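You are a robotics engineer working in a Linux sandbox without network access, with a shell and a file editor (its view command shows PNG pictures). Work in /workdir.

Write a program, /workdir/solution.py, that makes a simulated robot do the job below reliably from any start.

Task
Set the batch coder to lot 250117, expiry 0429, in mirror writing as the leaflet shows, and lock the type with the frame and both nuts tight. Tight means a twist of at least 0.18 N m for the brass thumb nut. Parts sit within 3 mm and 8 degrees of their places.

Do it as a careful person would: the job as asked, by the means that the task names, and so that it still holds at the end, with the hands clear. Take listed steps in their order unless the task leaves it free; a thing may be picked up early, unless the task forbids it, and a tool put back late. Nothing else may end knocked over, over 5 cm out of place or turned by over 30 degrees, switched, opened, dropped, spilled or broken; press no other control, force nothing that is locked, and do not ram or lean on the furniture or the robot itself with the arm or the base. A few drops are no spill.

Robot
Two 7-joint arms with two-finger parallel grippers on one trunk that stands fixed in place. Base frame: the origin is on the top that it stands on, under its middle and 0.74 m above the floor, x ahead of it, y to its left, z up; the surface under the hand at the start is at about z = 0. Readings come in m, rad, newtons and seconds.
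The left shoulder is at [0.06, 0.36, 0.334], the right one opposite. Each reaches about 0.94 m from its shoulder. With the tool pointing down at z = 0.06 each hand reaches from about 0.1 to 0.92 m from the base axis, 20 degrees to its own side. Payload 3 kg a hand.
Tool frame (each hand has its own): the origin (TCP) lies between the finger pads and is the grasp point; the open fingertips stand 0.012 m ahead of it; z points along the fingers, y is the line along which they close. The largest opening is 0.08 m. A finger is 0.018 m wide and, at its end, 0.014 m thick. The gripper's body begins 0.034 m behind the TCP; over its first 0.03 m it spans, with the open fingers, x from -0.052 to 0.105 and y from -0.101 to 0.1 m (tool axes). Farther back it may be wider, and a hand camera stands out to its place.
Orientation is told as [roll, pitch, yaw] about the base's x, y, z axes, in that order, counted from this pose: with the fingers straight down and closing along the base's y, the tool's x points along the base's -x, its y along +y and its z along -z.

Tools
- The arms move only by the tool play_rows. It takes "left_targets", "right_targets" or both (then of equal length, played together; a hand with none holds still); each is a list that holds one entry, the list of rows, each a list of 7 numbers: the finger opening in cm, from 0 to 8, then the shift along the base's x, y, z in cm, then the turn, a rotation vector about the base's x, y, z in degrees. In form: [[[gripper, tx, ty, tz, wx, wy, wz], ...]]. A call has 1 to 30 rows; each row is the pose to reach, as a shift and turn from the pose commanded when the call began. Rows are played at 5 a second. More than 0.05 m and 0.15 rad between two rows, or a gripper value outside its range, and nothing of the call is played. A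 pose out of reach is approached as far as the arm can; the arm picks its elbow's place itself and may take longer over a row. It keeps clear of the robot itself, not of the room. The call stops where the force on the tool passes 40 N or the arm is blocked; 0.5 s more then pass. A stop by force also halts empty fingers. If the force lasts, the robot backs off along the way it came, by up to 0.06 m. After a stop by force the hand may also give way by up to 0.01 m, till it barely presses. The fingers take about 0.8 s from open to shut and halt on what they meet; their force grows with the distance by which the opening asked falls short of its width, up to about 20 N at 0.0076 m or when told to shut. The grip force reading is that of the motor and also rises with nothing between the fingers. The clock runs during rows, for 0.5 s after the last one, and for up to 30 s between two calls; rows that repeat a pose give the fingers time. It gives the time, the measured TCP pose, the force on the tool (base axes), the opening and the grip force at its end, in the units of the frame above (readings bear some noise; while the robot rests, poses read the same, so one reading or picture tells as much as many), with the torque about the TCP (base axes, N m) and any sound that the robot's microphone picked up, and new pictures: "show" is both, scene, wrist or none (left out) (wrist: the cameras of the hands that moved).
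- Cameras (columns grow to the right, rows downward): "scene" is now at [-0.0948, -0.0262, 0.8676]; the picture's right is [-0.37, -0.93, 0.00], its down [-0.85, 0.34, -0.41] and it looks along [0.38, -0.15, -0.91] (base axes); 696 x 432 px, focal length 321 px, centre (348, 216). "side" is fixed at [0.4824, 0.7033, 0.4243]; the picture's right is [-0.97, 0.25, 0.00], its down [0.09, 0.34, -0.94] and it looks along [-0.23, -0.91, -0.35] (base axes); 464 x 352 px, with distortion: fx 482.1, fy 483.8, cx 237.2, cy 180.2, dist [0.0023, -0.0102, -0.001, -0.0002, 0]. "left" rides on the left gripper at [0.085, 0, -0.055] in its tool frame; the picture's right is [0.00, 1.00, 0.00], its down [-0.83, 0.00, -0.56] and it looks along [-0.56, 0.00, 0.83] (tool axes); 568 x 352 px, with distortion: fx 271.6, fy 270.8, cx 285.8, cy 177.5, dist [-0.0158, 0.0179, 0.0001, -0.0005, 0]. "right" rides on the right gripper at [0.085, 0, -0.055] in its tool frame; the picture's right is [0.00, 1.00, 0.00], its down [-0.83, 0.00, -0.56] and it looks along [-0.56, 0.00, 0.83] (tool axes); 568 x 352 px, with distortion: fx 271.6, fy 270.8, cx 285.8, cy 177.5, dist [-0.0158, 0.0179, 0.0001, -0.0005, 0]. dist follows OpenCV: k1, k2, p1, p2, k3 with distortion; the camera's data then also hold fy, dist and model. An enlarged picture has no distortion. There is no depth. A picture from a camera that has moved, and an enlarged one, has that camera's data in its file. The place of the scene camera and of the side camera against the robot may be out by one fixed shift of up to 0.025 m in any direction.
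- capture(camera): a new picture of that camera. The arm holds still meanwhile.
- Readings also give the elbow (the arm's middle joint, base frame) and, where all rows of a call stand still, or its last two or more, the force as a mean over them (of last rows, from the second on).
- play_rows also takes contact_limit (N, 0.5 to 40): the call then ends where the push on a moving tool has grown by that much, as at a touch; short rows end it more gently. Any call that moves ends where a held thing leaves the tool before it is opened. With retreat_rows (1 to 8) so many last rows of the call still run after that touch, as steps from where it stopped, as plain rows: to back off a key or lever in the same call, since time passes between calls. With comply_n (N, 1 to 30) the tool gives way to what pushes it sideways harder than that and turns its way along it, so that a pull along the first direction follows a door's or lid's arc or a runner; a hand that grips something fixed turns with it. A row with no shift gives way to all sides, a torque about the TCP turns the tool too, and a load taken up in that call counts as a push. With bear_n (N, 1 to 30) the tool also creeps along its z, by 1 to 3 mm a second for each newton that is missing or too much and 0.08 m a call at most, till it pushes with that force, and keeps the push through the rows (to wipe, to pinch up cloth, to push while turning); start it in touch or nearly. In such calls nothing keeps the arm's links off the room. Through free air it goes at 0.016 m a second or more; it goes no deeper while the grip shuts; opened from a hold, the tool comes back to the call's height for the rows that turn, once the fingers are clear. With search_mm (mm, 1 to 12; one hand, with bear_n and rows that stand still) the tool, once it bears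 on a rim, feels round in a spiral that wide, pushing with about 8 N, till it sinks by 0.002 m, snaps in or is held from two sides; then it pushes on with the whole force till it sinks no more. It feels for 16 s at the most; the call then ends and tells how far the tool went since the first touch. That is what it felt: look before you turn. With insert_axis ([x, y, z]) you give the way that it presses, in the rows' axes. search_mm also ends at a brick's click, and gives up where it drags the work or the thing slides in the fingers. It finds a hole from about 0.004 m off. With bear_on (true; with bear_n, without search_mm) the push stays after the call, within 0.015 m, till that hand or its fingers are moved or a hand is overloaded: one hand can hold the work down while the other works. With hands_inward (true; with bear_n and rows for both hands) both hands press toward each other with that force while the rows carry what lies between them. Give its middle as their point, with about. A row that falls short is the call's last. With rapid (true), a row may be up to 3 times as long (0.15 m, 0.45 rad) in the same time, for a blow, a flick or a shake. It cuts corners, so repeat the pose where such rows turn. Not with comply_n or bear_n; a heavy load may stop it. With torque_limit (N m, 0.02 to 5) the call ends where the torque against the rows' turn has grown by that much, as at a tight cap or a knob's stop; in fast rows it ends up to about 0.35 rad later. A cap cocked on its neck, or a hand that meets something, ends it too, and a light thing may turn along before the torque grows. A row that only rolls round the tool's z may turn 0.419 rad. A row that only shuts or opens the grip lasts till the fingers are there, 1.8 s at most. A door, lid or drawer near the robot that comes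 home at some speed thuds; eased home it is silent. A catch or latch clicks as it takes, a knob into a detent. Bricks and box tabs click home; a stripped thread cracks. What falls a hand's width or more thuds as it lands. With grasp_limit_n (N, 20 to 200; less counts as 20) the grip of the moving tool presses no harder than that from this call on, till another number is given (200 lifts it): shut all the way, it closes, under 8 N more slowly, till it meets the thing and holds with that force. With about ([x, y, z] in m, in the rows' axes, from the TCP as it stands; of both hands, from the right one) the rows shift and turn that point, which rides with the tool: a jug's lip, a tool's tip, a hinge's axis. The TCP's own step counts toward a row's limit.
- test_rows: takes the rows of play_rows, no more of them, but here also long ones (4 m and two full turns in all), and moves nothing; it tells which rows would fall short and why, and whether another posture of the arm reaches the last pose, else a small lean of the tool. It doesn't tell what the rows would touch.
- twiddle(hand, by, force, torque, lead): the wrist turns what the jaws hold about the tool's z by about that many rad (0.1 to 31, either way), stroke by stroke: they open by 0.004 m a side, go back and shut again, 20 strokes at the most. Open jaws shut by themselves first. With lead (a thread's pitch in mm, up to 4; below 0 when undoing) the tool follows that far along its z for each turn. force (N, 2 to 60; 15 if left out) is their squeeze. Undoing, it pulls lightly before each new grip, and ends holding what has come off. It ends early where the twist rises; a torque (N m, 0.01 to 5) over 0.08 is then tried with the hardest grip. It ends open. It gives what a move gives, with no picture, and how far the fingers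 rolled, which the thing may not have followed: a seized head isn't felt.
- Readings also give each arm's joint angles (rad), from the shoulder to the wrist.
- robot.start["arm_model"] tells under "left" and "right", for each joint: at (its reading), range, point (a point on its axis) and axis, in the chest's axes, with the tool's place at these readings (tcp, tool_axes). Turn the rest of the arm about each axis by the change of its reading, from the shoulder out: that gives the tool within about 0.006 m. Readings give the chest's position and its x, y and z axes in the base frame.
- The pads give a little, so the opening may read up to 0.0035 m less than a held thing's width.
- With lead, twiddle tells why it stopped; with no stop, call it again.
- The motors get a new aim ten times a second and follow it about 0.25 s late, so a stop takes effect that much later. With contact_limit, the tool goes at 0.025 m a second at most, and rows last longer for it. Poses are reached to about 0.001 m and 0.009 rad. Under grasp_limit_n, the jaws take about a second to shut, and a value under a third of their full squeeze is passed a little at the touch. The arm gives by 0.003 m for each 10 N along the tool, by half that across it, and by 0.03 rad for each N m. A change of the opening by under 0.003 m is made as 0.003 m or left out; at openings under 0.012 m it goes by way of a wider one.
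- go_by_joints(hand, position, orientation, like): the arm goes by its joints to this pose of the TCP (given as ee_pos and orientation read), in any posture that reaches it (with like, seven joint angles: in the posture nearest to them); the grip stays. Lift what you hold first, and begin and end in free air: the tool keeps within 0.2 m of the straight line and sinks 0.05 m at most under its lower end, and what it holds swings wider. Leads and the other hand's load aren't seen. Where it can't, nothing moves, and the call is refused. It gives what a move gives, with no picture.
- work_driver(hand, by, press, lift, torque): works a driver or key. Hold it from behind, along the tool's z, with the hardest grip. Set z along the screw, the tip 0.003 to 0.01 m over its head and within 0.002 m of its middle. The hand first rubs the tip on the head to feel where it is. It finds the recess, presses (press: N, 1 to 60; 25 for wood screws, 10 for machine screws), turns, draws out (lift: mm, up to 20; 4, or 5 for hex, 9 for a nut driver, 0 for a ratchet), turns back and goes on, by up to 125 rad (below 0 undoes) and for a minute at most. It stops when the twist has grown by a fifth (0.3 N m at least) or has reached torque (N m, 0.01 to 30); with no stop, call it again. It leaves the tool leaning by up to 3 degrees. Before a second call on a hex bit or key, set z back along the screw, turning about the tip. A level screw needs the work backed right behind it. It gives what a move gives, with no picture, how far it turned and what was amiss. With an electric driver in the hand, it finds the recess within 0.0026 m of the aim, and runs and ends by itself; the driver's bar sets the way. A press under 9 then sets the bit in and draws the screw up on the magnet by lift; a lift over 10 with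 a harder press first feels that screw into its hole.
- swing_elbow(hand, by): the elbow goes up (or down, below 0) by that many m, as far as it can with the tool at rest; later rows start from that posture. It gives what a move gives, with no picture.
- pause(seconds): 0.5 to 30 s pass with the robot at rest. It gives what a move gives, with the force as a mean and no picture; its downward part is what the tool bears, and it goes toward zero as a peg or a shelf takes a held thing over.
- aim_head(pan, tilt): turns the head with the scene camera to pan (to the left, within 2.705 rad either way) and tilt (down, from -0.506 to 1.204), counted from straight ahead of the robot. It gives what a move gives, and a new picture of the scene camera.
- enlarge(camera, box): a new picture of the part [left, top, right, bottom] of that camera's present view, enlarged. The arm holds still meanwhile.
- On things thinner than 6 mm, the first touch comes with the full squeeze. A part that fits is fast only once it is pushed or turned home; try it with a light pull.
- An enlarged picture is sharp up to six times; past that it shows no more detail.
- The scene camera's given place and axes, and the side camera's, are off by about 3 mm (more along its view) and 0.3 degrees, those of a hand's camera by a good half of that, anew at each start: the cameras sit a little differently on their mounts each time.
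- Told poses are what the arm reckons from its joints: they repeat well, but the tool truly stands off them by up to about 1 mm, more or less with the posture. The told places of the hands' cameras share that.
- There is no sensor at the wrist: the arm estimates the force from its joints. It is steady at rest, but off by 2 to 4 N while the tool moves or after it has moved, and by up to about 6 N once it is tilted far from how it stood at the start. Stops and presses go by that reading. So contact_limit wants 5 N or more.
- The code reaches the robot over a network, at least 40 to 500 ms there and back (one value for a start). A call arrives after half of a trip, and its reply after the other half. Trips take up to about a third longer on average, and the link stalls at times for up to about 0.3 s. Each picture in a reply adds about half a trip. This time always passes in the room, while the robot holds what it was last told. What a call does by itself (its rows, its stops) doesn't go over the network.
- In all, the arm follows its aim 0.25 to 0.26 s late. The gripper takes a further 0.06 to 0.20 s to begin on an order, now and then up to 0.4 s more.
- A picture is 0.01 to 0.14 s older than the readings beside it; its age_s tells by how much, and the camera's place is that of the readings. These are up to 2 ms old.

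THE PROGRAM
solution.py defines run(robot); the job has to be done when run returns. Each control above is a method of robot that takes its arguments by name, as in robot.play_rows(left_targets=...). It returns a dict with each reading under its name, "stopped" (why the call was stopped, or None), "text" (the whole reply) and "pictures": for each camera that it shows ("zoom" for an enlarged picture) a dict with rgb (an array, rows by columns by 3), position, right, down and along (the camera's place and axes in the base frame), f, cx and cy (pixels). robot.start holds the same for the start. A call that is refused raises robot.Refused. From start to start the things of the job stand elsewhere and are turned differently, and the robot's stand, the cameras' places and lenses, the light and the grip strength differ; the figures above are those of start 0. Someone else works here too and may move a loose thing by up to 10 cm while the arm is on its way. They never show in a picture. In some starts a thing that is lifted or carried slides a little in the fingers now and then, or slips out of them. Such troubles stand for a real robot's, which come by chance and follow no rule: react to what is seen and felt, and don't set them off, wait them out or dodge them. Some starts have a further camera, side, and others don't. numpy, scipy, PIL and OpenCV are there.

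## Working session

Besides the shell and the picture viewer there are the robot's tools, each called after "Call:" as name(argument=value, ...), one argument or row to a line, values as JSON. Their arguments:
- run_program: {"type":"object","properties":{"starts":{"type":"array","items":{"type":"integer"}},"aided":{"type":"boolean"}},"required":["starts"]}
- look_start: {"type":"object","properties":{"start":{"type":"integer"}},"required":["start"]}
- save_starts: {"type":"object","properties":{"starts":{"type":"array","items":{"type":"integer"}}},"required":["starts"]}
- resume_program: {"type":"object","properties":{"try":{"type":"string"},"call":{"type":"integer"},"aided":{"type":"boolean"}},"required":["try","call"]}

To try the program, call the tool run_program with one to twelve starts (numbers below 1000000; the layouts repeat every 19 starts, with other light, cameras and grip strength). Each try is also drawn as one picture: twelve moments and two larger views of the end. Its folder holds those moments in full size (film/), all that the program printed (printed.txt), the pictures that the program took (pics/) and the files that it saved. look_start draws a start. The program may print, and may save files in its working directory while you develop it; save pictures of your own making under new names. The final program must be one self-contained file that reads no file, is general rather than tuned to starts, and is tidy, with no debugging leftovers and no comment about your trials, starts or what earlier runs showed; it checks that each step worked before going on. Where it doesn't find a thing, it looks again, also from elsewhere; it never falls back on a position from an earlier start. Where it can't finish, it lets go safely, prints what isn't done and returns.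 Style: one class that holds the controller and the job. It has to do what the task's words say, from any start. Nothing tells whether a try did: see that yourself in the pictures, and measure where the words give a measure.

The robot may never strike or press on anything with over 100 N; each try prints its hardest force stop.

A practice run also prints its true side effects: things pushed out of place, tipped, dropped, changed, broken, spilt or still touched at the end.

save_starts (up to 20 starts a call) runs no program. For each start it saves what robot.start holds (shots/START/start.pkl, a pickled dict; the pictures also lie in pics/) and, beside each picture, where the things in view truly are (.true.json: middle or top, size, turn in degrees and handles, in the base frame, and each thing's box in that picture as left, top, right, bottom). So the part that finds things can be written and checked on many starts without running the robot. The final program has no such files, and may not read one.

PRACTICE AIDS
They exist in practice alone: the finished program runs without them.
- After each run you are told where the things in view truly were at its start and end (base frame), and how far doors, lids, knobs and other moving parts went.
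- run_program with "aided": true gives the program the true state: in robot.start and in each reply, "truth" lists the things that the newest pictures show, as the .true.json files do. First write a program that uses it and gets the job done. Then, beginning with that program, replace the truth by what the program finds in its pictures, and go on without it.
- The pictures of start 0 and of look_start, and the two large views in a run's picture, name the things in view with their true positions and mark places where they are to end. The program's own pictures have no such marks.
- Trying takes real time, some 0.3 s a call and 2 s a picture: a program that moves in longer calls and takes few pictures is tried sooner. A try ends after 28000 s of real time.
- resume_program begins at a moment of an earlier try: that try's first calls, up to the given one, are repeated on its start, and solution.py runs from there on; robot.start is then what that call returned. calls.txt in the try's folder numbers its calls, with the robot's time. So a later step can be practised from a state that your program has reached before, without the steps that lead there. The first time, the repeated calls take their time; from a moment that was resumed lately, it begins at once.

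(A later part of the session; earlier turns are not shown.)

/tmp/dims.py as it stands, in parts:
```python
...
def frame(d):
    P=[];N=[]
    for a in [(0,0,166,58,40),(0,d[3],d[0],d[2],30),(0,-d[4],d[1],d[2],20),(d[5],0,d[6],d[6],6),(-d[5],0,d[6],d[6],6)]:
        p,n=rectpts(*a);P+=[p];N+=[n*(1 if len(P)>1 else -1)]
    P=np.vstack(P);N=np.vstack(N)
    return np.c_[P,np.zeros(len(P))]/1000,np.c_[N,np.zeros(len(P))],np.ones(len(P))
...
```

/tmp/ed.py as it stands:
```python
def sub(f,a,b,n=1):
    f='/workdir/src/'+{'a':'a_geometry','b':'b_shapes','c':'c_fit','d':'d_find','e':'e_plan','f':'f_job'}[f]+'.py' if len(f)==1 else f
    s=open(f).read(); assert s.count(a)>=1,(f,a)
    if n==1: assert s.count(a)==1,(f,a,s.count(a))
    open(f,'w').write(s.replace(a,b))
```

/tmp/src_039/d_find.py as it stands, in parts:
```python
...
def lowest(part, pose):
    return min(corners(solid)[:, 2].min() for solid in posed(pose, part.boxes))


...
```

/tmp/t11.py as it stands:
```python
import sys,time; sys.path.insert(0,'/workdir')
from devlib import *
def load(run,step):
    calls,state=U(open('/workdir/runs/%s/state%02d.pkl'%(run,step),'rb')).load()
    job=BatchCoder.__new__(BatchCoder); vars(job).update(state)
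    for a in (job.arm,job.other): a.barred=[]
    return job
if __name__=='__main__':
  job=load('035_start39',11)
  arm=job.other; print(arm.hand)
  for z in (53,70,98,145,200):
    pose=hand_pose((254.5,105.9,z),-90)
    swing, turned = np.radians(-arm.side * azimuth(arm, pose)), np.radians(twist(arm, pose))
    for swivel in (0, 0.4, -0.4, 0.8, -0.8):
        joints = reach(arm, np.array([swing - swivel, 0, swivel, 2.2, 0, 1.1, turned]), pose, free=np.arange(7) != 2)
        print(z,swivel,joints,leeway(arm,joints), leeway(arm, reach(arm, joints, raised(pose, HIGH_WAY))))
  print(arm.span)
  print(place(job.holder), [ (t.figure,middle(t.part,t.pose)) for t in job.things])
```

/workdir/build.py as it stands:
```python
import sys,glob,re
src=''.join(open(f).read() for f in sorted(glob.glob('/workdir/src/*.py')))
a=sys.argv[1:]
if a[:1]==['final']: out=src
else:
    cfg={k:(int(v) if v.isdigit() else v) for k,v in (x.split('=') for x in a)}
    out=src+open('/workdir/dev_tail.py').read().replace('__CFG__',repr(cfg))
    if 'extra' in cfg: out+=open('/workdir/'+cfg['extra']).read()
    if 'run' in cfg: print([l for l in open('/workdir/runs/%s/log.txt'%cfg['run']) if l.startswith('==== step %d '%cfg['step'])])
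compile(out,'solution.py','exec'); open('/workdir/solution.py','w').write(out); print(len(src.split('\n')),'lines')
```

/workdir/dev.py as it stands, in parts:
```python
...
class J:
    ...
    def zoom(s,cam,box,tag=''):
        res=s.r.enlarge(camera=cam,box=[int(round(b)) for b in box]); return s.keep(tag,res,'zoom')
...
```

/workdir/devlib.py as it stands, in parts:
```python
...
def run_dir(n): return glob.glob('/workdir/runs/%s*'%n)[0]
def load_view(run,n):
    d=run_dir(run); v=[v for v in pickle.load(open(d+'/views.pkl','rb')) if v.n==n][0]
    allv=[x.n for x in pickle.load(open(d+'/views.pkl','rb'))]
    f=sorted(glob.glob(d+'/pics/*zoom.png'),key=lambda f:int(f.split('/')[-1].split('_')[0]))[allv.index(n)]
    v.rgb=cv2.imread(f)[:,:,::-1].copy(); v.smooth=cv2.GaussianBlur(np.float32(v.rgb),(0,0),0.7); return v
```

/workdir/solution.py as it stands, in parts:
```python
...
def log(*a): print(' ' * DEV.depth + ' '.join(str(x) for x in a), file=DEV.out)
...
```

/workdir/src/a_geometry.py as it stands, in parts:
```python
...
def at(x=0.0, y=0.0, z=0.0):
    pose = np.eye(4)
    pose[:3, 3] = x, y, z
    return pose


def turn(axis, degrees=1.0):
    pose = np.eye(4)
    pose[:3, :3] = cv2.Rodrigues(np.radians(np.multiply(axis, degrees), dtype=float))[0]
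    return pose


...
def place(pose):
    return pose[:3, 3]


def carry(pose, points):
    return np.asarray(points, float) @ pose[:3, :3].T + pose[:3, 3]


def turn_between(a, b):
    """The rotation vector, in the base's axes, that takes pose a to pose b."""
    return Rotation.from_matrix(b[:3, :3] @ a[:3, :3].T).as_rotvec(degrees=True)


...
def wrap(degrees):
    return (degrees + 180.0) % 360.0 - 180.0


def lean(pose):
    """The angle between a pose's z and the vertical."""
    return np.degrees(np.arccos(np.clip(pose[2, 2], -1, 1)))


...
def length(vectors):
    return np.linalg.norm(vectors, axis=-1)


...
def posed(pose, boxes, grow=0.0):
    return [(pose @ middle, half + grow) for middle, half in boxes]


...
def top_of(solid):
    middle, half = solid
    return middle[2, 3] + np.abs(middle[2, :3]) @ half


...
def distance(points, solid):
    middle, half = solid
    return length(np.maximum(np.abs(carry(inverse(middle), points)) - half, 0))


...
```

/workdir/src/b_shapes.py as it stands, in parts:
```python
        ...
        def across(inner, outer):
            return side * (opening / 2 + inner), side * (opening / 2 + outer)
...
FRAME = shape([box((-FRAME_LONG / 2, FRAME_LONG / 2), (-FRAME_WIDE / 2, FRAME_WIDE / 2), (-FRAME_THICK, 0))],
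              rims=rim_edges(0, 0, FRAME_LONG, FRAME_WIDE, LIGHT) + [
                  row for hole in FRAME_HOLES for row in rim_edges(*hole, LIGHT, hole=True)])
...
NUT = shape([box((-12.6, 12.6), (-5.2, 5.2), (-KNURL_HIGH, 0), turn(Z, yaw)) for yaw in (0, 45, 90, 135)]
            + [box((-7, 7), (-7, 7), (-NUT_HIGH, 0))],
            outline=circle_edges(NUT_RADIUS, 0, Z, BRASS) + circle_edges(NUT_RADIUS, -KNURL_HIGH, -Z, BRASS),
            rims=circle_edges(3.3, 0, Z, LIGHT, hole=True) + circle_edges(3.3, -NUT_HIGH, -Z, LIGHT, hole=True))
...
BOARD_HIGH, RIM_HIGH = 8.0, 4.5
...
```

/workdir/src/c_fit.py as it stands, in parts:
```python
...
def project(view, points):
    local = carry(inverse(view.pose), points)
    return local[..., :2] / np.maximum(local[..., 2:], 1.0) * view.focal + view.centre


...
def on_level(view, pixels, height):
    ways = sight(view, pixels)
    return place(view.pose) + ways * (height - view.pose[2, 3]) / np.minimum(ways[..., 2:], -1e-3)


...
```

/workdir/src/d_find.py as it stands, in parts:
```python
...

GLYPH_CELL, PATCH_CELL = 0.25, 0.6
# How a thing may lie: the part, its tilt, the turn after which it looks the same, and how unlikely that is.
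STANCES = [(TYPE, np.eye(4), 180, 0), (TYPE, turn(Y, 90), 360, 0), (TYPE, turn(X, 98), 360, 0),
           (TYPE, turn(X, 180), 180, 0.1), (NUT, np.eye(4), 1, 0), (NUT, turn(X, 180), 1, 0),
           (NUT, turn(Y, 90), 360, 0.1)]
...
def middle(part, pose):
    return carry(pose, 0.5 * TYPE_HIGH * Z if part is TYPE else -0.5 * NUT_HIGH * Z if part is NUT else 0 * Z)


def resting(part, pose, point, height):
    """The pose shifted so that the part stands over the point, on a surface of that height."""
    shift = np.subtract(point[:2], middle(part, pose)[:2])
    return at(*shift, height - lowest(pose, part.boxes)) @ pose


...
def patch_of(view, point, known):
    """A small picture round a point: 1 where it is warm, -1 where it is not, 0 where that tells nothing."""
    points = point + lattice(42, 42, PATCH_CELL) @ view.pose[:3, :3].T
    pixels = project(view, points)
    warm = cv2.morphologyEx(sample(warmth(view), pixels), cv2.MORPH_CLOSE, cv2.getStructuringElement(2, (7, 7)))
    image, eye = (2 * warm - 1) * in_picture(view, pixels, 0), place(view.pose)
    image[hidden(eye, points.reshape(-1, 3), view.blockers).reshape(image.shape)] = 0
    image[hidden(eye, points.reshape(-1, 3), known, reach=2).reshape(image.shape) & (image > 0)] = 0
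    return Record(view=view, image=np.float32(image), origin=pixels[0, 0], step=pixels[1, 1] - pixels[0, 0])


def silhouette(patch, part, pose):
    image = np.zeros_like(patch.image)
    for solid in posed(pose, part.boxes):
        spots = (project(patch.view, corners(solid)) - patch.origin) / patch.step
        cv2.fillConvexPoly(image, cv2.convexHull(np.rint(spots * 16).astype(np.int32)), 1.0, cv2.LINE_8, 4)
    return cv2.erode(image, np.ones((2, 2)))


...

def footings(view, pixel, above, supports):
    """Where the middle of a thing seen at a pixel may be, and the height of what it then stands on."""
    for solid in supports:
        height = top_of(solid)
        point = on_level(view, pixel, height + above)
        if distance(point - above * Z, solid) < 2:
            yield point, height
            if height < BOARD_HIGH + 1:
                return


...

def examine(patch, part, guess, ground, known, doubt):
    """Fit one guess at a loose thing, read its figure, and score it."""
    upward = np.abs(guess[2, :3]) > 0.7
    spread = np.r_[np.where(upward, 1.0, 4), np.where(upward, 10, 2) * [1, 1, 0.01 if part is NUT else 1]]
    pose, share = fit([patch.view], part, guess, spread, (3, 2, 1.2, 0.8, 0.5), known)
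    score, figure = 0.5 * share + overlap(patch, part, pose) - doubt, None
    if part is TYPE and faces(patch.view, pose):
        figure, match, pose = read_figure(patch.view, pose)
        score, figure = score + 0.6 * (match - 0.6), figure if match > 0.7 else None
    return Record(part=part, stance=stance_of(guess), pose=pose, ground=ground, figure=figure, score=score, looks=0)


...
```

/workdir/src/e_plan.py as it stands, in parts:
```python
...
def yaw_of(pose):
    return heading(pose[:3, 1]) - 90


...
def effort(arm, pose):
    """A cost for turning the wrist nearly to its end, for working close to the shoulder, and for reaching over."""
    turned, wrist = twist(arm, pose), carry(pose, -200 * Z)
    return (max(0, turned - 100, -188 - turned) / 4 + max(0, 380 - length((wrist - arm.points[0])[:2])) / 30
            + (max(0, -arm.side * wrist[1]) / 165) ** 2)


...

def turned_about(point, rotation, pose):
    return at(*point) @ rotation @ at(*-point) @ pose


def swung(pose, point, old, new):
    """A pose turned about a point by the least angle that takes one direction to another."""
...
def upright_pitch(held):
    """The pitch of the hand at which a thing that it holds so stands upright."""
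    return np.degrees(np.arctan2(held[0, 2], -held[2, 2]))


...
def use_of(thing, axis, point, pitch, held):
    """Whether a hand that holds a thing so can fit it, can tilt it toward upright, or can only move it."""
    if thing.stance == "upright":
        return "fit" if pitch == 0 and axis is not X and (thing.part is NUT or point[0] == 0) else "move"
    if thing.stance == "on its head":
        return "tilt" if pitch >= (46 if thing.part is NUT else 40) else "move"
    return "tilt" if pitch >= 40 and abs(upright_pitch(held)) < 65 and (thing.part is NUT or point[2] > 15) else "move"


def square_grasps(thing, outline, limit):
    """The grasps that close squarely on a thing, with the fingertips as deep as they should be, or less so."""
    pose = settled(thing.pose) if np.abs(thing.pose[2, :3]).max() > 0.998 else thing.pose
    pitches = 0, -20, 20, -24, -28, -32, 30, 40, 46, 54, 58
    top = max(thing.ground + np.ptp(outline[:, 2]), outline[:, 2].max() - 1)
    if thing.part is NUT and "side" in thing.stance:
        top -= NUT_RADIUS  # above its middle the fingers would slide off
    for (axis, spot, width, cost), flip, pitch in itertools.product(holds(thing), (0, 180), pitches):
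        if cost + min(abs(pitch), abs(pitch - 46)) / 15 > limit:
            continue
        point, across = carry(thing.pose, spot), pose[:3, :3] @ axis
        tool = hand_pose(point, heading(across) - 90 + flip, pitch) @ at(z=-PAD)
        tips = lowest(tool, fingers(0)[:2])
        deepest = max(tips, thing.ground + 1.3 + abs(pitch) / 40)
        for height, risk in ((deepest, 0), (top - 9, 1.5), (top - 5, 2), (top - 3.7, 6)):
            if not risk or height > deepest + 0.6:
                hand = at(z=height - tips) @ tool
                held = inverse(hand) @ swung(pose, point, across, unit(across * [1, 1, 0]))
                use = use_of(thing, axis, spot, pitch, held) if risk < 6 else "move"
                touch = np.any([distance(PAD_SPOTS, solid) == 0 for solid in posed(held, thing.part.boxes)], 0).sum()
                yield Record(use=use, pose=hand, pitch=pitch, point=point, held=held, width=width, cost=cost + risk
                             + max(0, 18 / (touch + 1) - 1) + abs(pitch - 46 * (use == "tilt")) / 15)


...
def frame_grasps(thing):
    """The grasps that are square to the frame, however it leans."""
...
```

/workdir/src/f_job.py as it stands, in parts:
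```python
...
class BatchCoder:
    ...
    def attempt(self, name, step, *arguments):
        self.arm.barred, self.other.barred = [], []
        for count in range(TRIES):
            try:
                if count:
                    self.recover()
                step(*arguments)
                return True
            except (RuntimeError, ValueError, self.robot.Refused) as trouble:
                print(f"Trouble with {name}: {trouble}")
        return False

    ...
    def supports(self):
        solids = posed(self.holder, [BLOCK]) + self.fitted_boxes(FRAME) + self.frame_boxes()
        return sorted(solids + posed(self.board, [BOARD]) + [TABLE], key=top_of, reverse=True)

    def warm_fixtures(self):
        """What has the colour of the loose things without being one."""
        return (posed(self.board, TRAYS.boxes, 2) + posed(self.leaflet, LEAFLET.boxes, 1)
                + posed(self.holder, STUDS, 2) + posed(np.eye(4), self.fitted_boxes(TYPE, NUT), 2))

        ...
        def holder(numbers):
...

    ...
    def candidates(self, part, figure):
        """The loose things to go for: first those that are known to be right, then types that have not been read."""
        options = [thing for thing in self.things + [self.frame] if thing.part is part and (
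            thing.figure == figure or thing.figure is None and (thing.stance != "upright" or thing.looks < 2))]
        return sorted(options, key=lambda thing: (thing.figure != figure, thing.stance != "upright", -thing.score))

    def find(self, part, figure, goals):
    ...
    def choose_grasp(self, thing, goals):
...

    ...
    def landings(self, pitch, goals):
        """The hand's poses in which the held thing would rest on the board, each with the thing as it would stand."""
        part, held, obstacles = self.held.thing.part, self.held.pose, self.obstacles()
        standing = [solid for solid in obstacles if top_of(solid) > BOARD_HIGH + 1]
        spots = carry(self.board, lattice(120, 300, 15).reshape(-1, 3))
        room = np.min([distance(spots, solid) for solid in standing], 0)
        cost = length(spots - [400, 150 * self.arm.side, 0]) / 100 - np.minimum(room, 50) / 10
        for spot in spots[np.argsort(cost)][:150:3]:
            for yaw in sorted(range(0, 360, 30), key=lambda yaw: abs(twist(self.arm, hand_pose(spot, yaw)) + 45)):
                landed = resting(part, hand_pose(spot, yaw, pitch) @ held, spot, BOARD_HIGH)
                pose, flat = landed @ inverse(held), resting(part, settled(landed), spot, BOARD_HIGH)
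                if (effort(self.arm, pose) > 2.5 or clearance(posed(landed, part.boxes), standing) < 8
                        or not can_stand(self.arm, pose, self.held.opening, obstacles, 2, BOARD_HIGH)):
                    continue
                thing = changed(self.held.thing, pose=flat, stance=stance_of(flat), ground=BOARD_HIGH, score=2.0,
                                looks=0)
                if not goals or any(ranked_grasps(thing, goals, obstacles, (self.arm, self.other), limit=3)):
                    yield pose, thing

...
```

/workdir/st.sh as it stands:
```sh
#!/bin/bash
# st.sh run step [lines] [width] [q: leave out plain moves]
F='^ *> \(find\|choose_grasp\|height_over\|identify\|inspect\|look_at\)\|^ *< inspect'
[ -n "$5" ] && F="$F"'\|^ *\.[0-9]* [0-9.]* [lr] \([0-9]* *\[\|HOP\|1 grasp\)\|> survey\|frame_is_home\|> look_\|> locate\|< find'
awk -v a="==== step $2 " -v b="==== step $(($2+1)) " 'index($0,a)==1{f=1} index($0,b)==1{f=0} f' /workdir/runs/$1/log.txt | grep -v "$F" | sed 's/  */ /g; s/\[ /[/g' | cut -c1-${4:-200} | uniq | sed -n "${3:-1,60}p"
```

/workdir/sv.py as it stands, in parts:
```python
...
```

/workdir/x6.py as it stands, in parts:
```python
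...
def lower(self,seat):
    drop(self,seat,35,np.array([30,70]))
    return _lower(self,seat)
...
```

Call:
run_program(
  starts=[30,26],
)

```text
start 30: the program ran to its end; ended at 511 s after 375 calls; force stops 1, the hardest at 40 N; side effects: none; picture: runs/044_start30/film.png
truly, at the start (base frame, m): blue type holder middle [0.32, -0.02, 0.029], turned -90.0 degrees; figure zero type middle [0.42, 0.218, 0.021], turned -40.0 degrees; figure zero type middle [0.49, 0.191, 0.021], turned -86.0 degrees; figure one type middle [0.394, 0.151, 0.021], turned 78.0 degrees; figure one type middle [0.21, 0.023, 0.021], turned -27.0 degrees; figure two type middle [0.21, 0.147, 0.021], turned -33.0 degrees; figure two type middle [0.219, 0.22, 0.021], turned 157.0 degrees; figure four type middle [0.496, 0.033, 0.021], turned -136.0 degrees; figure five type middle [0.409, -0.301, 0.021], turned 173.0 degrees; figure seven type middle [0.214, -0.063, 0.021], turned -170.0 degrees; figure nine type middle [0.25, -0.067, 0.021], turned 53.0 degrees; locking frame middle [0.435, -0.02, 0.019], turned -90.0 degrees; brass thumb nut middle [0.413, 0.105, 0.014], turned -128.0 degrees; brass thumb nut middle [0.494, -0.041, 0.014], turned 80.0 degrees; coder leaflet middle [0.625, -0.02, 0.133], turned -90.0 degrees; figure three type middle [0.345, -0.189, 0.021], turned -88.0 degrees
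truly, at the end (base frame, m): blue type holder middle [0.32, -0.02, 0.029], turned -90.0 degrees; figure zero type middle [0.42, 0.218, 0.021], turned -40.0 degrees; figure zero type middle [0.49, 0.191, 0.021], turned -86.0 degrees; figure one type middle [0.394, 0.151, 0.021], turned 78.0 degrees; figure one type middle [0.21, 0.023, 0.021], turned -27.0 degrees; figure two type middle [0.21, 0.147, 0.021], turned -33.0 degrees; figure two type middle [0.219, 0.22, 0.021], turned 157.0 degrees; figure four type middle [0.496, 0.033, 0.021], turned -136.0 degrees; figure five type middle [0.409, -0.301, 0.021], turned 173.0 degrees; figure seven type middle [0.214, -0.063, 0.021], turned -170.0 degrees; figure nine type middle [0.25, -0.067, 0.021], turned 53.0 degrees; locking frame middle [0.32, -0.021, 0.036], turned -90.0 degrees; brass thumb nut middle [0.413, 0.105, 0.014], turned -128.0 degrees; brass thumb nut middle [0.494, -0.041, 0.014], turned 80.0 degrees; coder work board middle [0.35, -0.02, 0.008], turned -90.0 degrees; figure three type middle [0.345, -0.189, 0.021], turned -88.0 degrees
Trouble with frame: X dropped
Trouble with frame: X dropped
Trouble with frame: X dropped
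Trouble with frame: X dropped
Trouble with frame: X dropped
Trouble with frame: X dropped

start 26: the program ran to its end; ended at 196 s after 142 calls; force stops 0; side effects: coder frame is still touched; picture: runs/044_start26/film.png
truly, at the start (base frame, m): blue type holder middle [0.31, 0.072, 0.029], turned -90.0 degrees; figure zero type middle [0.418, 0.312, 0.021], turned -148.0 degrees; figure zero type middle [0.384, 0.265, 0.021], turned -161.0 degrees; figure one type middle [0.476, 0.08, 0.021], turned 161.0 degrees; figure one type middle [0.223, 0.156, 0.021], turned 107.0 degrees; figure two type middle [0.211, 0.325, 0.021], turned 110.0 degrees; figure two type middle [0.202, 0.242, 0.021], turned -62.0 degrees; figure four type middle [0.395, -0.13, 0.021], turned -161.0 degrees; figure five type middle [0.477, -0.178, 0.021], turned 8.0 degrees; figure seven type middle [0.205, -0.247, 0.021], turned -80.0 degrees; figure nine type middle [0.203, -0.001, 0.021], turned 110.0 degrees; locking frame middle [0.425, 0.073, 0.019], turned -90.0 degrees; brass thumb nut middle [0.443, 0.244, 0.014], turned 158.0 degrees; brass thumb nut middle [0.421, -0.052, 0.014], turned -103.0 degrees; coder leaflet middle [0.616, 0.079, 0.133], turned -89.0 degrees; figure three type middle [0.336, -0.097, 0.021], turned -88.0 degrees
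truly, at the end (base frame, m): blue type holder middle [0.31, 0.072, 0.029], turned -90.0 degrees; figure zero type middle [0.418, 0.312, 0.021], turned -148.0 degrees; figure zero type middle [0.384, 0.265, 0.021], turned -161.0 degrees; figure one type middle [0.476, 0.08, 0.021], turned 161.0 degrees; figure one type middle [0.223, 0.156, 0.021], turned 107.0 degrees; figure two type middle [0.211, 0.325, 0.021], turned 110.0 degrees; figure two type middle [0.202, 0.242, 0.021], turned -62.0 degrees; figure four type middle [0.395, -0.13, 0.021], turned -161.0 degrees; figure five type middle [0.477, -0.178, 0.021], turned 8.0 degrees; figure seven type middle [0.205, -0.247, 0.021], turned -80.0 degrees; figure nine type middle [0.203, -0.001, 0.021], turned 110.0 degrees; locking frame middle [0.382, 0.062, 0.075], turned -90.0 degrees; brass thumb nut middle [0.443, 0.244, 0.014], turned 158.0 degrees; brass thumb nut middle [0.421, -0.052, 0.014], turned -103.0 degrees; coder work board middle [0.34, 0.072, 0.008], turned -90.0 degrees; figure three type middle [0.336, -0.097, 0.021], turned -88.0 degrees
Trouble with frame: X dropped
Trouble with frame: there is no room to put it down
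Trouble with frame: there is no room to put it down
Trouble with frame: there is no room to put it down
Trouble with frame: there is no room to put it down
Trouble with frame: there is no room to put it down
Trouble with frame: there is no room to put it down
Trouble with frame: there is no room to put it down
Trouble with frame: there is no room to put it down
Trouble with frame: there is no room to put it down
Trouble with frame: there is no room to put it down
Trouble with frame: there is no room to put it down
Trouble with frame: there is no room to put it down
Trouble with frame: there is no room to put it down
```

```bash
cd /workdir; ./st.sh 044_start30 2 5,200 175 q | grep "X drop\|fit .* FRAME\|> pick\|< pick\|contac\|!\|held"; echo; ./st.sh 044_start26 2 5,30 175 q | grep "X drop\|fit .* FRAME\|> pick\|< pick\|contac\|!\|held"; grep -A1 "contac=9" runs/044_start30/log.txt | grep grasp_ | sed 's/  */ /g' | cut -c1-150
```

```text
 .78 104.3 l 7 contac=9 [435.4 -4.9 24.9] [0.1 0.2 -89.5] F [0.3, 0.0, 1.4] Tz 0.15 w 70.1 0.0 q3 0.5 q7 -19 
< pick True
X drop P[365.5 -21.6 73.2] y-89.8 l0.3
> pick <FRAME upright None [371.6 -21. 30.1] y-90 z0 l40 g8 s0.73> <move left H[389.6 45.6 27.5] y-179.7 p1.8 o41 c15.0>
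 .125 173.1 l 8 contac=9 [389.9 45.8 26.9] [0.3 1.9 -179.6] F [2.1, 0.8, 3.1] Tz 0.11 w 41.0 0.1 q3 -0.0 q7 -131 
< pick True
 .130 182.6 l 4 contac=7 [419.9 325.3 22.6] [-0.1 42.1 -120.2] F [0.9, -1.1, 1.1] Tz 0.27 w 32.2 44.5 q3 -0.2 q7 -12 
> pick <FRAME upright None [469.4 277.9 12.3] y-30 z-133 l0 g8 s2.00> <fit left H[469.4 277.9 21.3] y-30.0 p-0.0 o70 c1.8>
 .140 196.3 l 7 contac=9 [470.2 277.8 20.4] [0. -0.1 -29.9] F [0.8, -1.3, 0.4] Tz 0.1 w 70.2 0.0 q3 -0.0 q7 -22 
< pick True
X drop P[260. -41.6 73. ] y-99.8 l0.1
> pick <FRAME upright None [257.8 -44.3 38. ] y-98 z70 l1 g8 s1.00> <fit left H[257.8 -44.3 45.5] y-98.2 p-0.0 o63 c2.9>
 .184 256.1 l 8 contac=9 [258.7 -43.8 45. ] [0.1 0.1 -98.4] F [0.7, -1.2, 1.4] Tz 0.22 w 63.0 0.0 q3 0.2 q7 -22 
< pick True
X drop P[324.5 49. 73.4] y-89.7 l0.2
> pick <FRAME upright None [332.9 49.4 37.3] y-86 z101 l0 g8 s1.00> <fit left H[332.9 49.4 45.6] y-86.5 p-0.0 o63 c3.8>
 .229 316.3 l 7 contac=9 [333.8 49.3 45.6] [0. -0.1 -86.4] F [1.2, -0.6, 1.4] Tz 0.3 w 63.0 0.1 q3 0.2 q7 -28 
< pick True
X drop P[344.9 -21.7 72.7] y-9.8 l0.3
> pick <FRAME upright None [344.5 -21.6 36.9] y-10 z-3 l0 g8 s1.00> <fit left H[344.5 -21.6 46. ] y-9.8 p0.0 o63 c5.3>
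 .273 374.4 l 8 contac=9 [344.9 -21.4 45.7] [0.1 -0.1 -9.6] F [0.5, -1.2, 1.1] Tz 0.06 w 63.0 0.1 q3 0.1 q7 47 
< pick True
X drop P[359.4 -10.9 72.4] y-89.8 l0.1
> pick <FRAME upright None [359.3 -11.3 37.1] y-90 z42 l0 g8 s1.00> <fit left H[359.3 -11.3 45.4] y-89.7 p-0.0 o63 c3.8>
 .318 436.2 l 7 contac=9 [360.2 -10.6 45.2] [0. -0.2 -89.8] F [-0.6, -0.2, 2.2] Tz 0.13 w 63.0 0.1 q3 0.3 q7 -25 row 7 (left hand): the force on the tool passed its limit at 4
< pick True
X drop P[322.4 -25.6 72.5] y-88.0 l0.3
> pick <FRAME upright None [322.4 -26. 53. ] y-88 z151 l0 g8 s1.00> <fit left H[322.4 -26. 59.5] y-87.9 p-0.0 o70 c0.1>
 .362 494.9 l 8 contac=9 [323.2 -25.6 59.2] [0. 0.1 -87.9] F [0.7, 0.6, -0.3] Tz 0.0 w 70.1 0.0 q3 0.3 q7 -19 
< pick True
 held 367 FRAME P[422.1 14.5 73.2] y-89.7 l0.1 moved [-0.19 -0.04 -0.28 0.11 0.03 0.19] share 0.79
 .370 505.1 l 4 contac=6 [320.4 -21.2 47.1] [-0.1 0.1 -89.8] F [1.1, 0.3, 0.5] Tz 0.13 w 57.3 45.0 q3 0.3 q7 -19 
 fit 375 FRAME P[319.6 -21.5 37.2] y-89.7 l0.2 moved [0.54 -0.17 -0.96 -0.17 -0.1 0.06] share 0.99

 .84 111.6 l 8 contac=9 [425.6 44.7 25.5] [-0.1 -0.2 -89.6] F [-0.6, 0.8, -1.4] Tz 0.13 w 70.0 0.0 q3 0.2 q7 -34 
< pick True
X drop P[365.5 62.2 72.7] y-89.7 l0.2
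> pick <FRAME upright None [369.2 62. 31. ] y-90 z0 l23 g8 s0.99> <move left H[358.3 3.9 45.8] y-179.7 p19.3 o58 c15.0>
 .128 176.6 l 8 contac=9 [358.2 3.2 45.7] [0. 19.4 -179.8] F [0.3, 1.0, 0.6] Tz -0.02 w 58.0 0.4 q3 -0.1 q7 -62 
< pick True
 ! RuntimeError('there is no room to put it down')
 ! RuntimeError('there is no room to put it down')
 ! RuntimeError('there is no room to put it down')
 ! RuntimeError('there is no room to put it down')
 ! RuntimeError('there is no room to put it down')
 ! RuntimeError('there is no room to put it down')
 .79 106.1 l 1 grasp_=50 [435.2 -5. 25.1] [ 0.1 0.2 -89.9] F [0.6, -0.8, 1.7] Tz 0.16 w 57.3 44.9 q3 0.5 q7 -19 
 .126 174.5 l 1 grasp_=50 [390.1 45.8 27.1] [ 0.3 1.9 -179.6] F [2.5, 0.5, 3.1] Tz 0.11 w 32.2 45.4 q3 -0.0 q7 -131 
 .141 198.0 l 1 grasp_=50 [470.2 277.8 20.6] [ 0.1 -0.2 -29.9] F [1.2, -1.5, 0.7] Tz 0.08 w 57.0 45.0 q3 -0.0 q7 -22 
 .185 258.1 l 1 grasp_=50 [258.6 -43.7 45. ] [ 0.1 0.1 -98.4] F [0.4, -0.9, 1.5] Tz 0.25 w 57.0 45.1 q3 0.2 q7 -22 
 .230 318.1 l 1 grasp_=50 [333.6 49.5 45.4] [ 0. -0.1 -86.4] F [1.2, -0.6, 1.3] Tz 0.29 w 57.0 44.9 q3 0.2 q7 -28 
 .274 376.2 l 1 grasp_=50 [345. -21.4 45.3] [ 0.1 -0.1 -9.6] F [0.2, -0.6, 1.6] Tz 0.12 w 57.0 45.3 q3 0.1 q7 47 
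 .319 438.0 l 1 grasp_=50 [359.9 -10.5 45.1] [ -0.1 -0.1 -89.8] F [-0.3, -0.4, 1.6] Tz 0.1 w 57.0 44.6 q3 0.3 q7 -25 
 .363 496.7 l 1 grasp_=50 [323.1 -25.7 59.3] [ 0. 0.1 -88. ] F [0.6, 0.7, -0.1] Tz 0.0 w 57.3 44.3 q3 0.3 q7 -19 
```

```bash
cd /workdir; awk '/==== step 14/{f=1} f' runs/043_start49/log.txt | grep -B2 "< identify" | sed 's/  */ /g' | cut -c1-120 | head -12; python3 -c "
from devlib import *
V=pickle.load(open('runs/043_start49/views.pkl','rb')); print([(v.n,int(v.focal[0])) for v in V if v.focal[0]>400 and v.n>1480][:30])"; grep "==== step 1[34]" runs/043_start49/log.txt
```

```text
 .1450 1687.5 r 24 [ 399. -220.3 84.3] [ 0. -0.2 0.1] F [0.6, 0.0, 1.2] Tz 0.14 w 37.7 0.1 q3 0.1 q7 24 
 > identify [ 399.9 -220.4 13.2]
 < identify <NUT upright None [ 398.7 -219.9 13.8] y0 z-28 l0 g8.00906 s1.38>
--
 .1489 1737.2 r 12 [ 429.6 -170. 281.3] [ 0.1 25. 0.1] F [-0.8, 0.1, 1.3] Tz 0.12 w 79.9 0.0 q3 0.3 q7 18 
 > identify [305.9 -94.6 18. ]
 < identify <NUT upright None [310.5 -98.3 37.5] y-0 z64 l1 g32 s1.09>
--
 .1503 1760.2 r 4 [ 429.3 -170.1 281.4] [ 0.3 25.1 0. ] F [-0.2, 0.4, -0.5] Tz -0.08 w 79.5 0.1 q3 -0.0 q7 19 
 > identify [306.2 -94.8 18. ]
 < identify <NUT upright None [310.5 -98.5 37.4] y-0 z62 l0 g32 s1.10>
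--
[(1482, 1593), (1491, 1599), (1498, 1608), (1500, 1610), (1505, 1597), (1509, 1602), (1510, 1599), (1511, 1599), (1512, 1631), (1523, 1338), (1539, 1599), (1540, 1595), (1541, 1597), (1545, 1602), (1546, 1631), (1547, 1604), (1593, 1599), (1594, 1597), (1595, 1616), (1621, 1602), (1622, 1604), (1623, 1602), (1624, 1617), (1765, 1599)]
==== step 13 nut 1 after call 1130 cpu 114 21:42:21
==== step 14 nut 2 after call 1448 cpu 148 21:53:02
```

```bash
cd /workdir; python3 sv.py 043_start49 3 0.6 1491p 1505p 1523p
```

```text
(no output)
```

View /workdir/v/m.png

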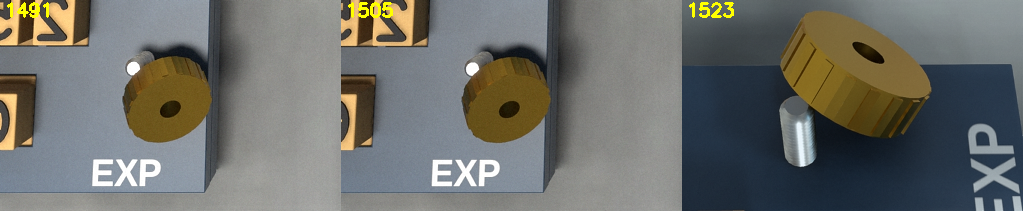

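```bash
cd /workdir; cp -r src /tmp/src_044; python3 - <<'E'
exec(open('/tmp/ed.py').read())
s=open('src/d_find.py').read()
a=s.index('def footings'); b=s.index('def examine')
s=s[:a]+'''def footings(view, part, pose, supports):
    """Where along its line of sight a thing may rest: its pose there, and the height of what it stands on."""
    centre = middle(part, pose)
    above = centre[2] - lowest(pose, part.boxes)
    for solid in supports:
        height = top_of(solid)
        point = on_level(view, project(view, centre), height + above)
        if distance(point - above * Z, solid) < 2:
            yield resting(part, pose, point, height), height
            if height < BOARD_HIGH + 1:
                return


def matching_poses(patch, part, tilt, period):
    """The pose with this tilt whose silhouette best matches a patch, and the best one that is turned otherwise."""
    shift, matches = 26, []
    for yaw in range(0, period, 10):
        pose = turn(Z, yaw) @ tilt
        pose = at(*patch.point - middle(part, pose)) @ pose
        pattern = silhouette(patch, part, pose)[shift:-shift, shift:-shift]
        _, best, _, spot = cv2.minMaxLoc(cv2.matchTemplate(patch.image, pattern, cv2.TM_CCORR))
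        matches.append((best, yaw, at(*patch.view.pose[:3, :2] @ np.subtract(spot, shift) * PATCH_CELL) @ pose))
    matches.sort(key=lambda match: -match[0])
    others = [match for match in matches if abs(wrap((match[1] - matches[0][1]) * 360 / period)) > 50]
    return [pose for _, _, pose in matches[:1] + others[:1]]


def recognise(view, point, supports, known):
    """Which type or nut a view shows near a point, and how it lies; None if there is none.

    supports are the boxes that it may stand on, the highest first; known are those of all else that is warm.
    """
    patch = patch_of(view, point, known)
    guesses = [(part, pose, doubt) for part, tilt, period, doubt in STANCES
               for pose in matching_poses(patch, part, tilt, period)]
    slanted = [(part, turned_about(middle(part, pose), turn(turn(Z, way)[:3, 0], 28), pose), doubt + 0.12)
               for part, pose, doubt in guesses for way in range(0, 360, 60)]
    found = []
    for options in (guesses, slanted):
        found += [examine(patch, part, *footing, known, doubt) for part, pose, doubt in options
                  for footing in footings(view, part, pose, supports)]
        best = max(found, key=lambda thing: thing.score, default=None)
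        if not best or not 0.7 < best.score < 1.2:
            break
    return best if best and best.score > 0.95 else None


'''+s[b:]
open('src/d_find.py','w').write(s)
sub('d','return Record(view=view, image=','return Record(view=view, point=point, image=')
s=open('src/e_plan.py').read()
t='''def turned_about(point, rotation, pose):
    return at(*point) @ rotation @ at(*-point) @ pose


'''
sub('e',t,'')
sub('a','def turn_between(a, b):',t+'def turn_between(a, b):')
sub('e','''        return "fit" if pitch == 0 and axis is not X and (thing.part is NUT or point[0] == 0) else "move"
''','''        return "fit" if pitch == 0 and axis is Y and point[0] == 0 and abs(upright_pitch(held)) < 15 else "move"
''')
sub('e','''        point, across = carry(thing.pose, spot), pose[:3, :3] @ axis
''','''        point, across = carry(thing.pose, spot), pose[:3, :3] @ axis
        cost += 8 * across[2] ** 2
''')
sub('f','''        for spot in spots[np.argsort(cost)][:150:3]:
''','''        for spot in spots[np.argsort(cost)][:150 if goals else 450:3]:
''')
sub('f','''                if (effort(self.arm, pose) > 2.5 or''','''                if (effort(self.arm, pose) > (2.5 if goals else 6) or''')
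E
cat /tmp/t14.py
```

```text
import sys; sys.path.insert(0,'/workdir'); sys.path.insert(0,'/tmp')
from t11 import *
import re
def fmt(x): return None if x is None else '%s %s %s %s l%.0f s%.2f'%('NUT' if x.part is NUT else 'type',x.stance,x.figure,middle(x.part,x.pose).round(1),lean(x.pose),x.score)
import devlib
for run in sys.argv[1:]:
  d=run_dir(run); V=pickle.load(open(d+'/views.pkl','rb')); F=sorted(glob.glob(d+'/pics/*zoom.png')); call=0; n=0; margins=[]
  L=open(d+'/log.txt').read().split('\n')
  job=None
  for i,l in enumerate(L):
    if l.startswith('==== step'):
        step=int(l.split()[2]); job=load(run,max(step,2))
    m=re.match(r' *\.(\d+) ',l)
    if m: call=int(m[1])
    m=re.match(r' *> identify \[(.*)\]',l)
    if m:
        point=np.array(m[1].split(),float); old=L[i+1].strip() if '< identify' in L[i+1] else 'None'
        ks=[k for k,v in enumerate(V) if v.n>call and length(project(v,point)-v.size/2)<60 and v.focal[0]>400]
        if not ks: continue
        k=ks[0]; v=V[k]; v.rgb=cv2.imread(F[k-len(V)])[:,:,::-1].copy(); v.smooth=cv2.GaussianBlur(np.float32(v.rgb),(0,0),0.7)
        known=job.warm_fixtures()+[s for t in job.things if length((middle(t.part,t.pose)-point)[:2])>16 for s in posed(t.pose,t.part.boxes,1)]
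        found=[]; ex=examine
        def spy(*a):
            r=ex(*a); found.append(r); return r
        devlib.examine=spy
        t=recognise(v,point,job.supports(),known); devlib.examine=ex; n+=1
        isnut='<nut' in old or 'NUT' in old
        if isnut or (t and t.part is NUT) or (t and t.stance not in old):
            sc={}
            for r in found: key=('N ' if r.part is NUT else 'T ')+r.stance[-4:]; sc[key]=max(sc.get(key,0),round(r.score,2))
            print(run,v.n,old[11:60],'=>',fmt(t),{k:float(x) for k,x in sc.items() if k[0]=='N'},'obl%.0f'%np.degrees(np.arccos(unit(place(v.pose)-point)[2])))
  print(run,n)
```

```bash
cd /workdir; cat > /tmp/t20.py <<'E'
import sys; sys.path.insert(0,'/workdir'); sys.path.insert(0,'/tmp')
from t11 import *
import re,devlib
def fmt(x): return None if x is None else '%s %s %s %s l%.0f s%.2f'%('NUT' if x.part is NUT else 'type',x.stance,x.figure,middle(x.part,x.pose).round(0),lean(x.pose),x.score)
for run in sys.argv[1:]:
  d=run_dir(run); V=pickle.load(open(d+'/views.pkl','rb')); F=sorted(glob.glob(d+'/pics/*zoom.png'),key=lambda f:int(f.split('/')[-1].split('_')[0])); call=0; n=0; T=0
  L=open(d+'/log.txt').read().split('\n'); used=set()
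  for i,l in enumerate(L):
    if l.startswith('==== step'):
        step=int(l.split()[2]); job=load(run,max(step,2))
    m=re.match(r' *\.(\d+) ',l)
    if m: call=int(m[1])
    m=re.match(r' *> identify \[(.*)\]',l)
    if m:
        point=np.array(m[1].split(),float); old=L[i+1].strip() if '< identify' in L[i+1] else 'None s0>'
        ks=[k for k,v in enumerate(V) if v.n>call and length(project(v,point)-v.size/2)<60 and v.focal[0]>400 and k not in used]
        if not ks: continue
        k=ks[0]; used.add(k); olds=float(old.split(' s')[-1][:-1])
        if olds>1.25 and n%6: n+=1; continue
        v=V[k]; v.rgb=cv2.imread(F[k-len(V)])[:,:,::-1].copy(); v.smooth=cv2.GaussianBlur(np.float32(v.rgb),(0,0),0.7)
        known=job.warm_fixtures()+[s for t in job.things if length((middle(t.part,t.pose)-point)[:2])>16 for s in posed(t.pose,t.part.boxes,1)]
        t0=time.time(); t=recognise(v,point,job.supports(),known); n+=1; T=max(T,time.time()-t0)
        if (t is None)!=(olds==0) or t and (abs(t.score-olds)>0.04 or t.stance not in old):
            print(run[4:],v.n,re.sub(r' +',' ',re.sub(r' y-?\d+ z-?\d+| g[\d.]+','',old[12:-1])),'=>',fmt(t))
  print(run,n,'slowest %.1fs'%T)
E
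(python3 /tmp/t20.py 043_start49 041_start40 > /tmp/a.txt & python3 /tmp/t20.py 043_start31 042_start24 039_start21 > /tmp/b.txt; wait); cat /tmp/a.txt /tmp/b.txt | cut -c1-190 | head -70
```

```text
start49 1176 NUT on its head None [342.2 32.8 37.6] l179 s1.17 => NUT upright None [342.  31.  38.] l1 s1.14
start49 1289 on its narrow side None [349.9 30.3 18.4] l98 s1.14 => type on its wide side None [345.  16.  38.] l90 s1.07
start49 1451 NUT upright None [ 399.9 -220.4 13.2] l0 s1.32 => NUT upright None [ 399. -220.   14.] l1 s1.37
start49 1482  => type on its narrow side None [ 305. -118.   20.] l92 s1.02
start49 1498  => NUT on its wide side None [314. -96.  47.] l69 s1.04
start49 1500  => NUT on its wide side None [314. -96.  46.] l69 s1.05
start49 1523 on its narrow side None [310. -98.9 41.3] l102 s1.00 => NUT upright None [310. -97.  44.] l38 s1.22
043_start49 97 slowest 1.7s
041_start40 45 slowest 0.3s
043_start31 47 slowest 1.8s
042_start24 28 slowest 0.3s
start21 432 nut None [409.9 274.2 14.2] l1 s1.38 => NUT upright None [410. 274.  14.] l1 s1.35
start21 555 nut None [326.8 -67.8 13.6] l1 s1.13 => NUT on its head None [326. -71.  13.] l172 s1.39
start21 562 nut None [329.3 -69.5 14.1] l2 s1.21 => NUT on its head None [328. -70.  14.] l175 s1.27
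start21 628 nut None [424.3 185.4 12.8] l2 s1.30 => NUT on its head None [425. 184.  13.] l179 s1.35
039_start21 40 slowest 0.3s
```

```bash
cd /workdir; python3 - <<'E'
exec(open('/tmp/ed.py').read())
sub('f','''        """The loose things to go for: first those that are known to be right, then types that have not been read."""
        options = [thing for thing in self.things + [self.frame] if thing.part is part and (
            thing.figure == figure or thing.figure is None and (thing.stance != "upright" or thing.looks < 2))]
        return sorted(options, key=lambda thing: (thing.figure != figure, thing.stance != "upright", -thing.score))
''','''        """The things to go for: those known to be right, types that have not been read, and what is in doubt."""
        if part is FRAME:
            return [self.frame]
        options = [thing for thing in self.things if thing.score < SURE and not thing.looks or thing.part is part and (
            thing.figure == figure or thing.figure is None and (thing.stance != "upright" or thing.looks < 2))]
        return sorted(options, key=lambda thing: (
            thing.part is not part, thing.figure != figure, thing.stance != "upright", -thing.score))
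''')
sub('f','''        self.arm.barred, self.other.barred = [], []
        raise RuntimeError("none is''','''        self.things, self.arm.barred, self.other.barred = [], [], []
        raise RuntimeError("none is''')
sub('d','not 0.7 < best.score < 1.2:','not 0.7 < best.score < SURE:')
sub('d','''GLYPH_CELL, PATCH_CELL = 0.25, 0.6
''','''GLYPH_CELL, PATCH_CELL = 0.25, 0.6
SURE = 1.2  # a thing that scores less may be something else, or lie otherwise
''')
E
cat > /tmp/t21.py <<'E'
import sys; sys.path.insert(0,'/tmp')
from t11 import *
for run,step in (('042_start26',2),('042_start26',12),('041_start22',12),('041_start32',12),('042_start42',12),('039_start27',12),('039_start25',12)):
  job=load(run,step); goals=[job.holder@at(z=6)]; job.frame.pose=job.holder@at(0,0,300); out=[]; T=0
  G=[g for g in frame_grasps(job.frame) if g.pitch][::4]; job.frame.pose=None
  for k in range(2):
    job.arm,job.other=job.other,job.arm; s=''
    for g in G:
        job.held=Record(thing=job.frame,pose=g.held,width=g.width,opening=g.opening,pitch=g.pitch); t=time.time()
        s+='g' if next(job.landings(g.pitch,goals),None) else 'f' if next(job.landings(g.pitch,()),None) else '-'; T=max(T,time.time()-t)
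    out.append(s)
  print(run,step,out,'%.1fs'%T)
job=load('043_start49',14); job.frame.pose=None
v=load_view('043_start49',1523); t=recognise(v,np.array([310.5,-98.5,37.4]),job.supports(),job.warm_fixtures()); job.things=[t]
goals=[job.holder@at(69,0,17)@turn(Z,y) for y in range(0,360,30)]
g=job.choose_grasp(t,goals); print(g.use,g.arm.hand,place(g.pose),yaw_of(g.pose),g.pitch,g.opening,g.cost,upright_pitch(g.held),t.pose[:3,2])
E
python3 /tmp/t21.py
```

```text
042_start26 2 ['--f--f--', '--------'] 0.7s
042_start26 12 ['gggggggg', 'gfgggfgg'] 0.6s
041_start22 12 ['ggggfggf', 'gfgggffg'] 0.4s
041_start32 12 ['ffffffff', 'fggggggf'] 0.6s
042_start42 12 ['gggggggg', 'ffffffff'] 0.4s
039_start27 12 ['fggffgff', 'gfgggggg'] 0.6s
039_start25 12 ['gggggggg', 'gffggffg'] 0.4s
move right [308.3  -99.04  53.81] 44.970547463789785 0 38.526586549310046 15.706874060152746 37.944097825604665 [-0.48 -0.39  0.79]
```

```bash
cd /workdir; sed -i 's/^DEV.drops=.*/DEV.drops={8:1,11:1,12:2,13:1,14:2}/; s/drop(self,seat,35,np.array(\[30,70\]))/drop(self,seat,35,np.array([35,60]))/' x6.py; python3 build.py extra=x6.py most=420
```

```text
1670 lines
```

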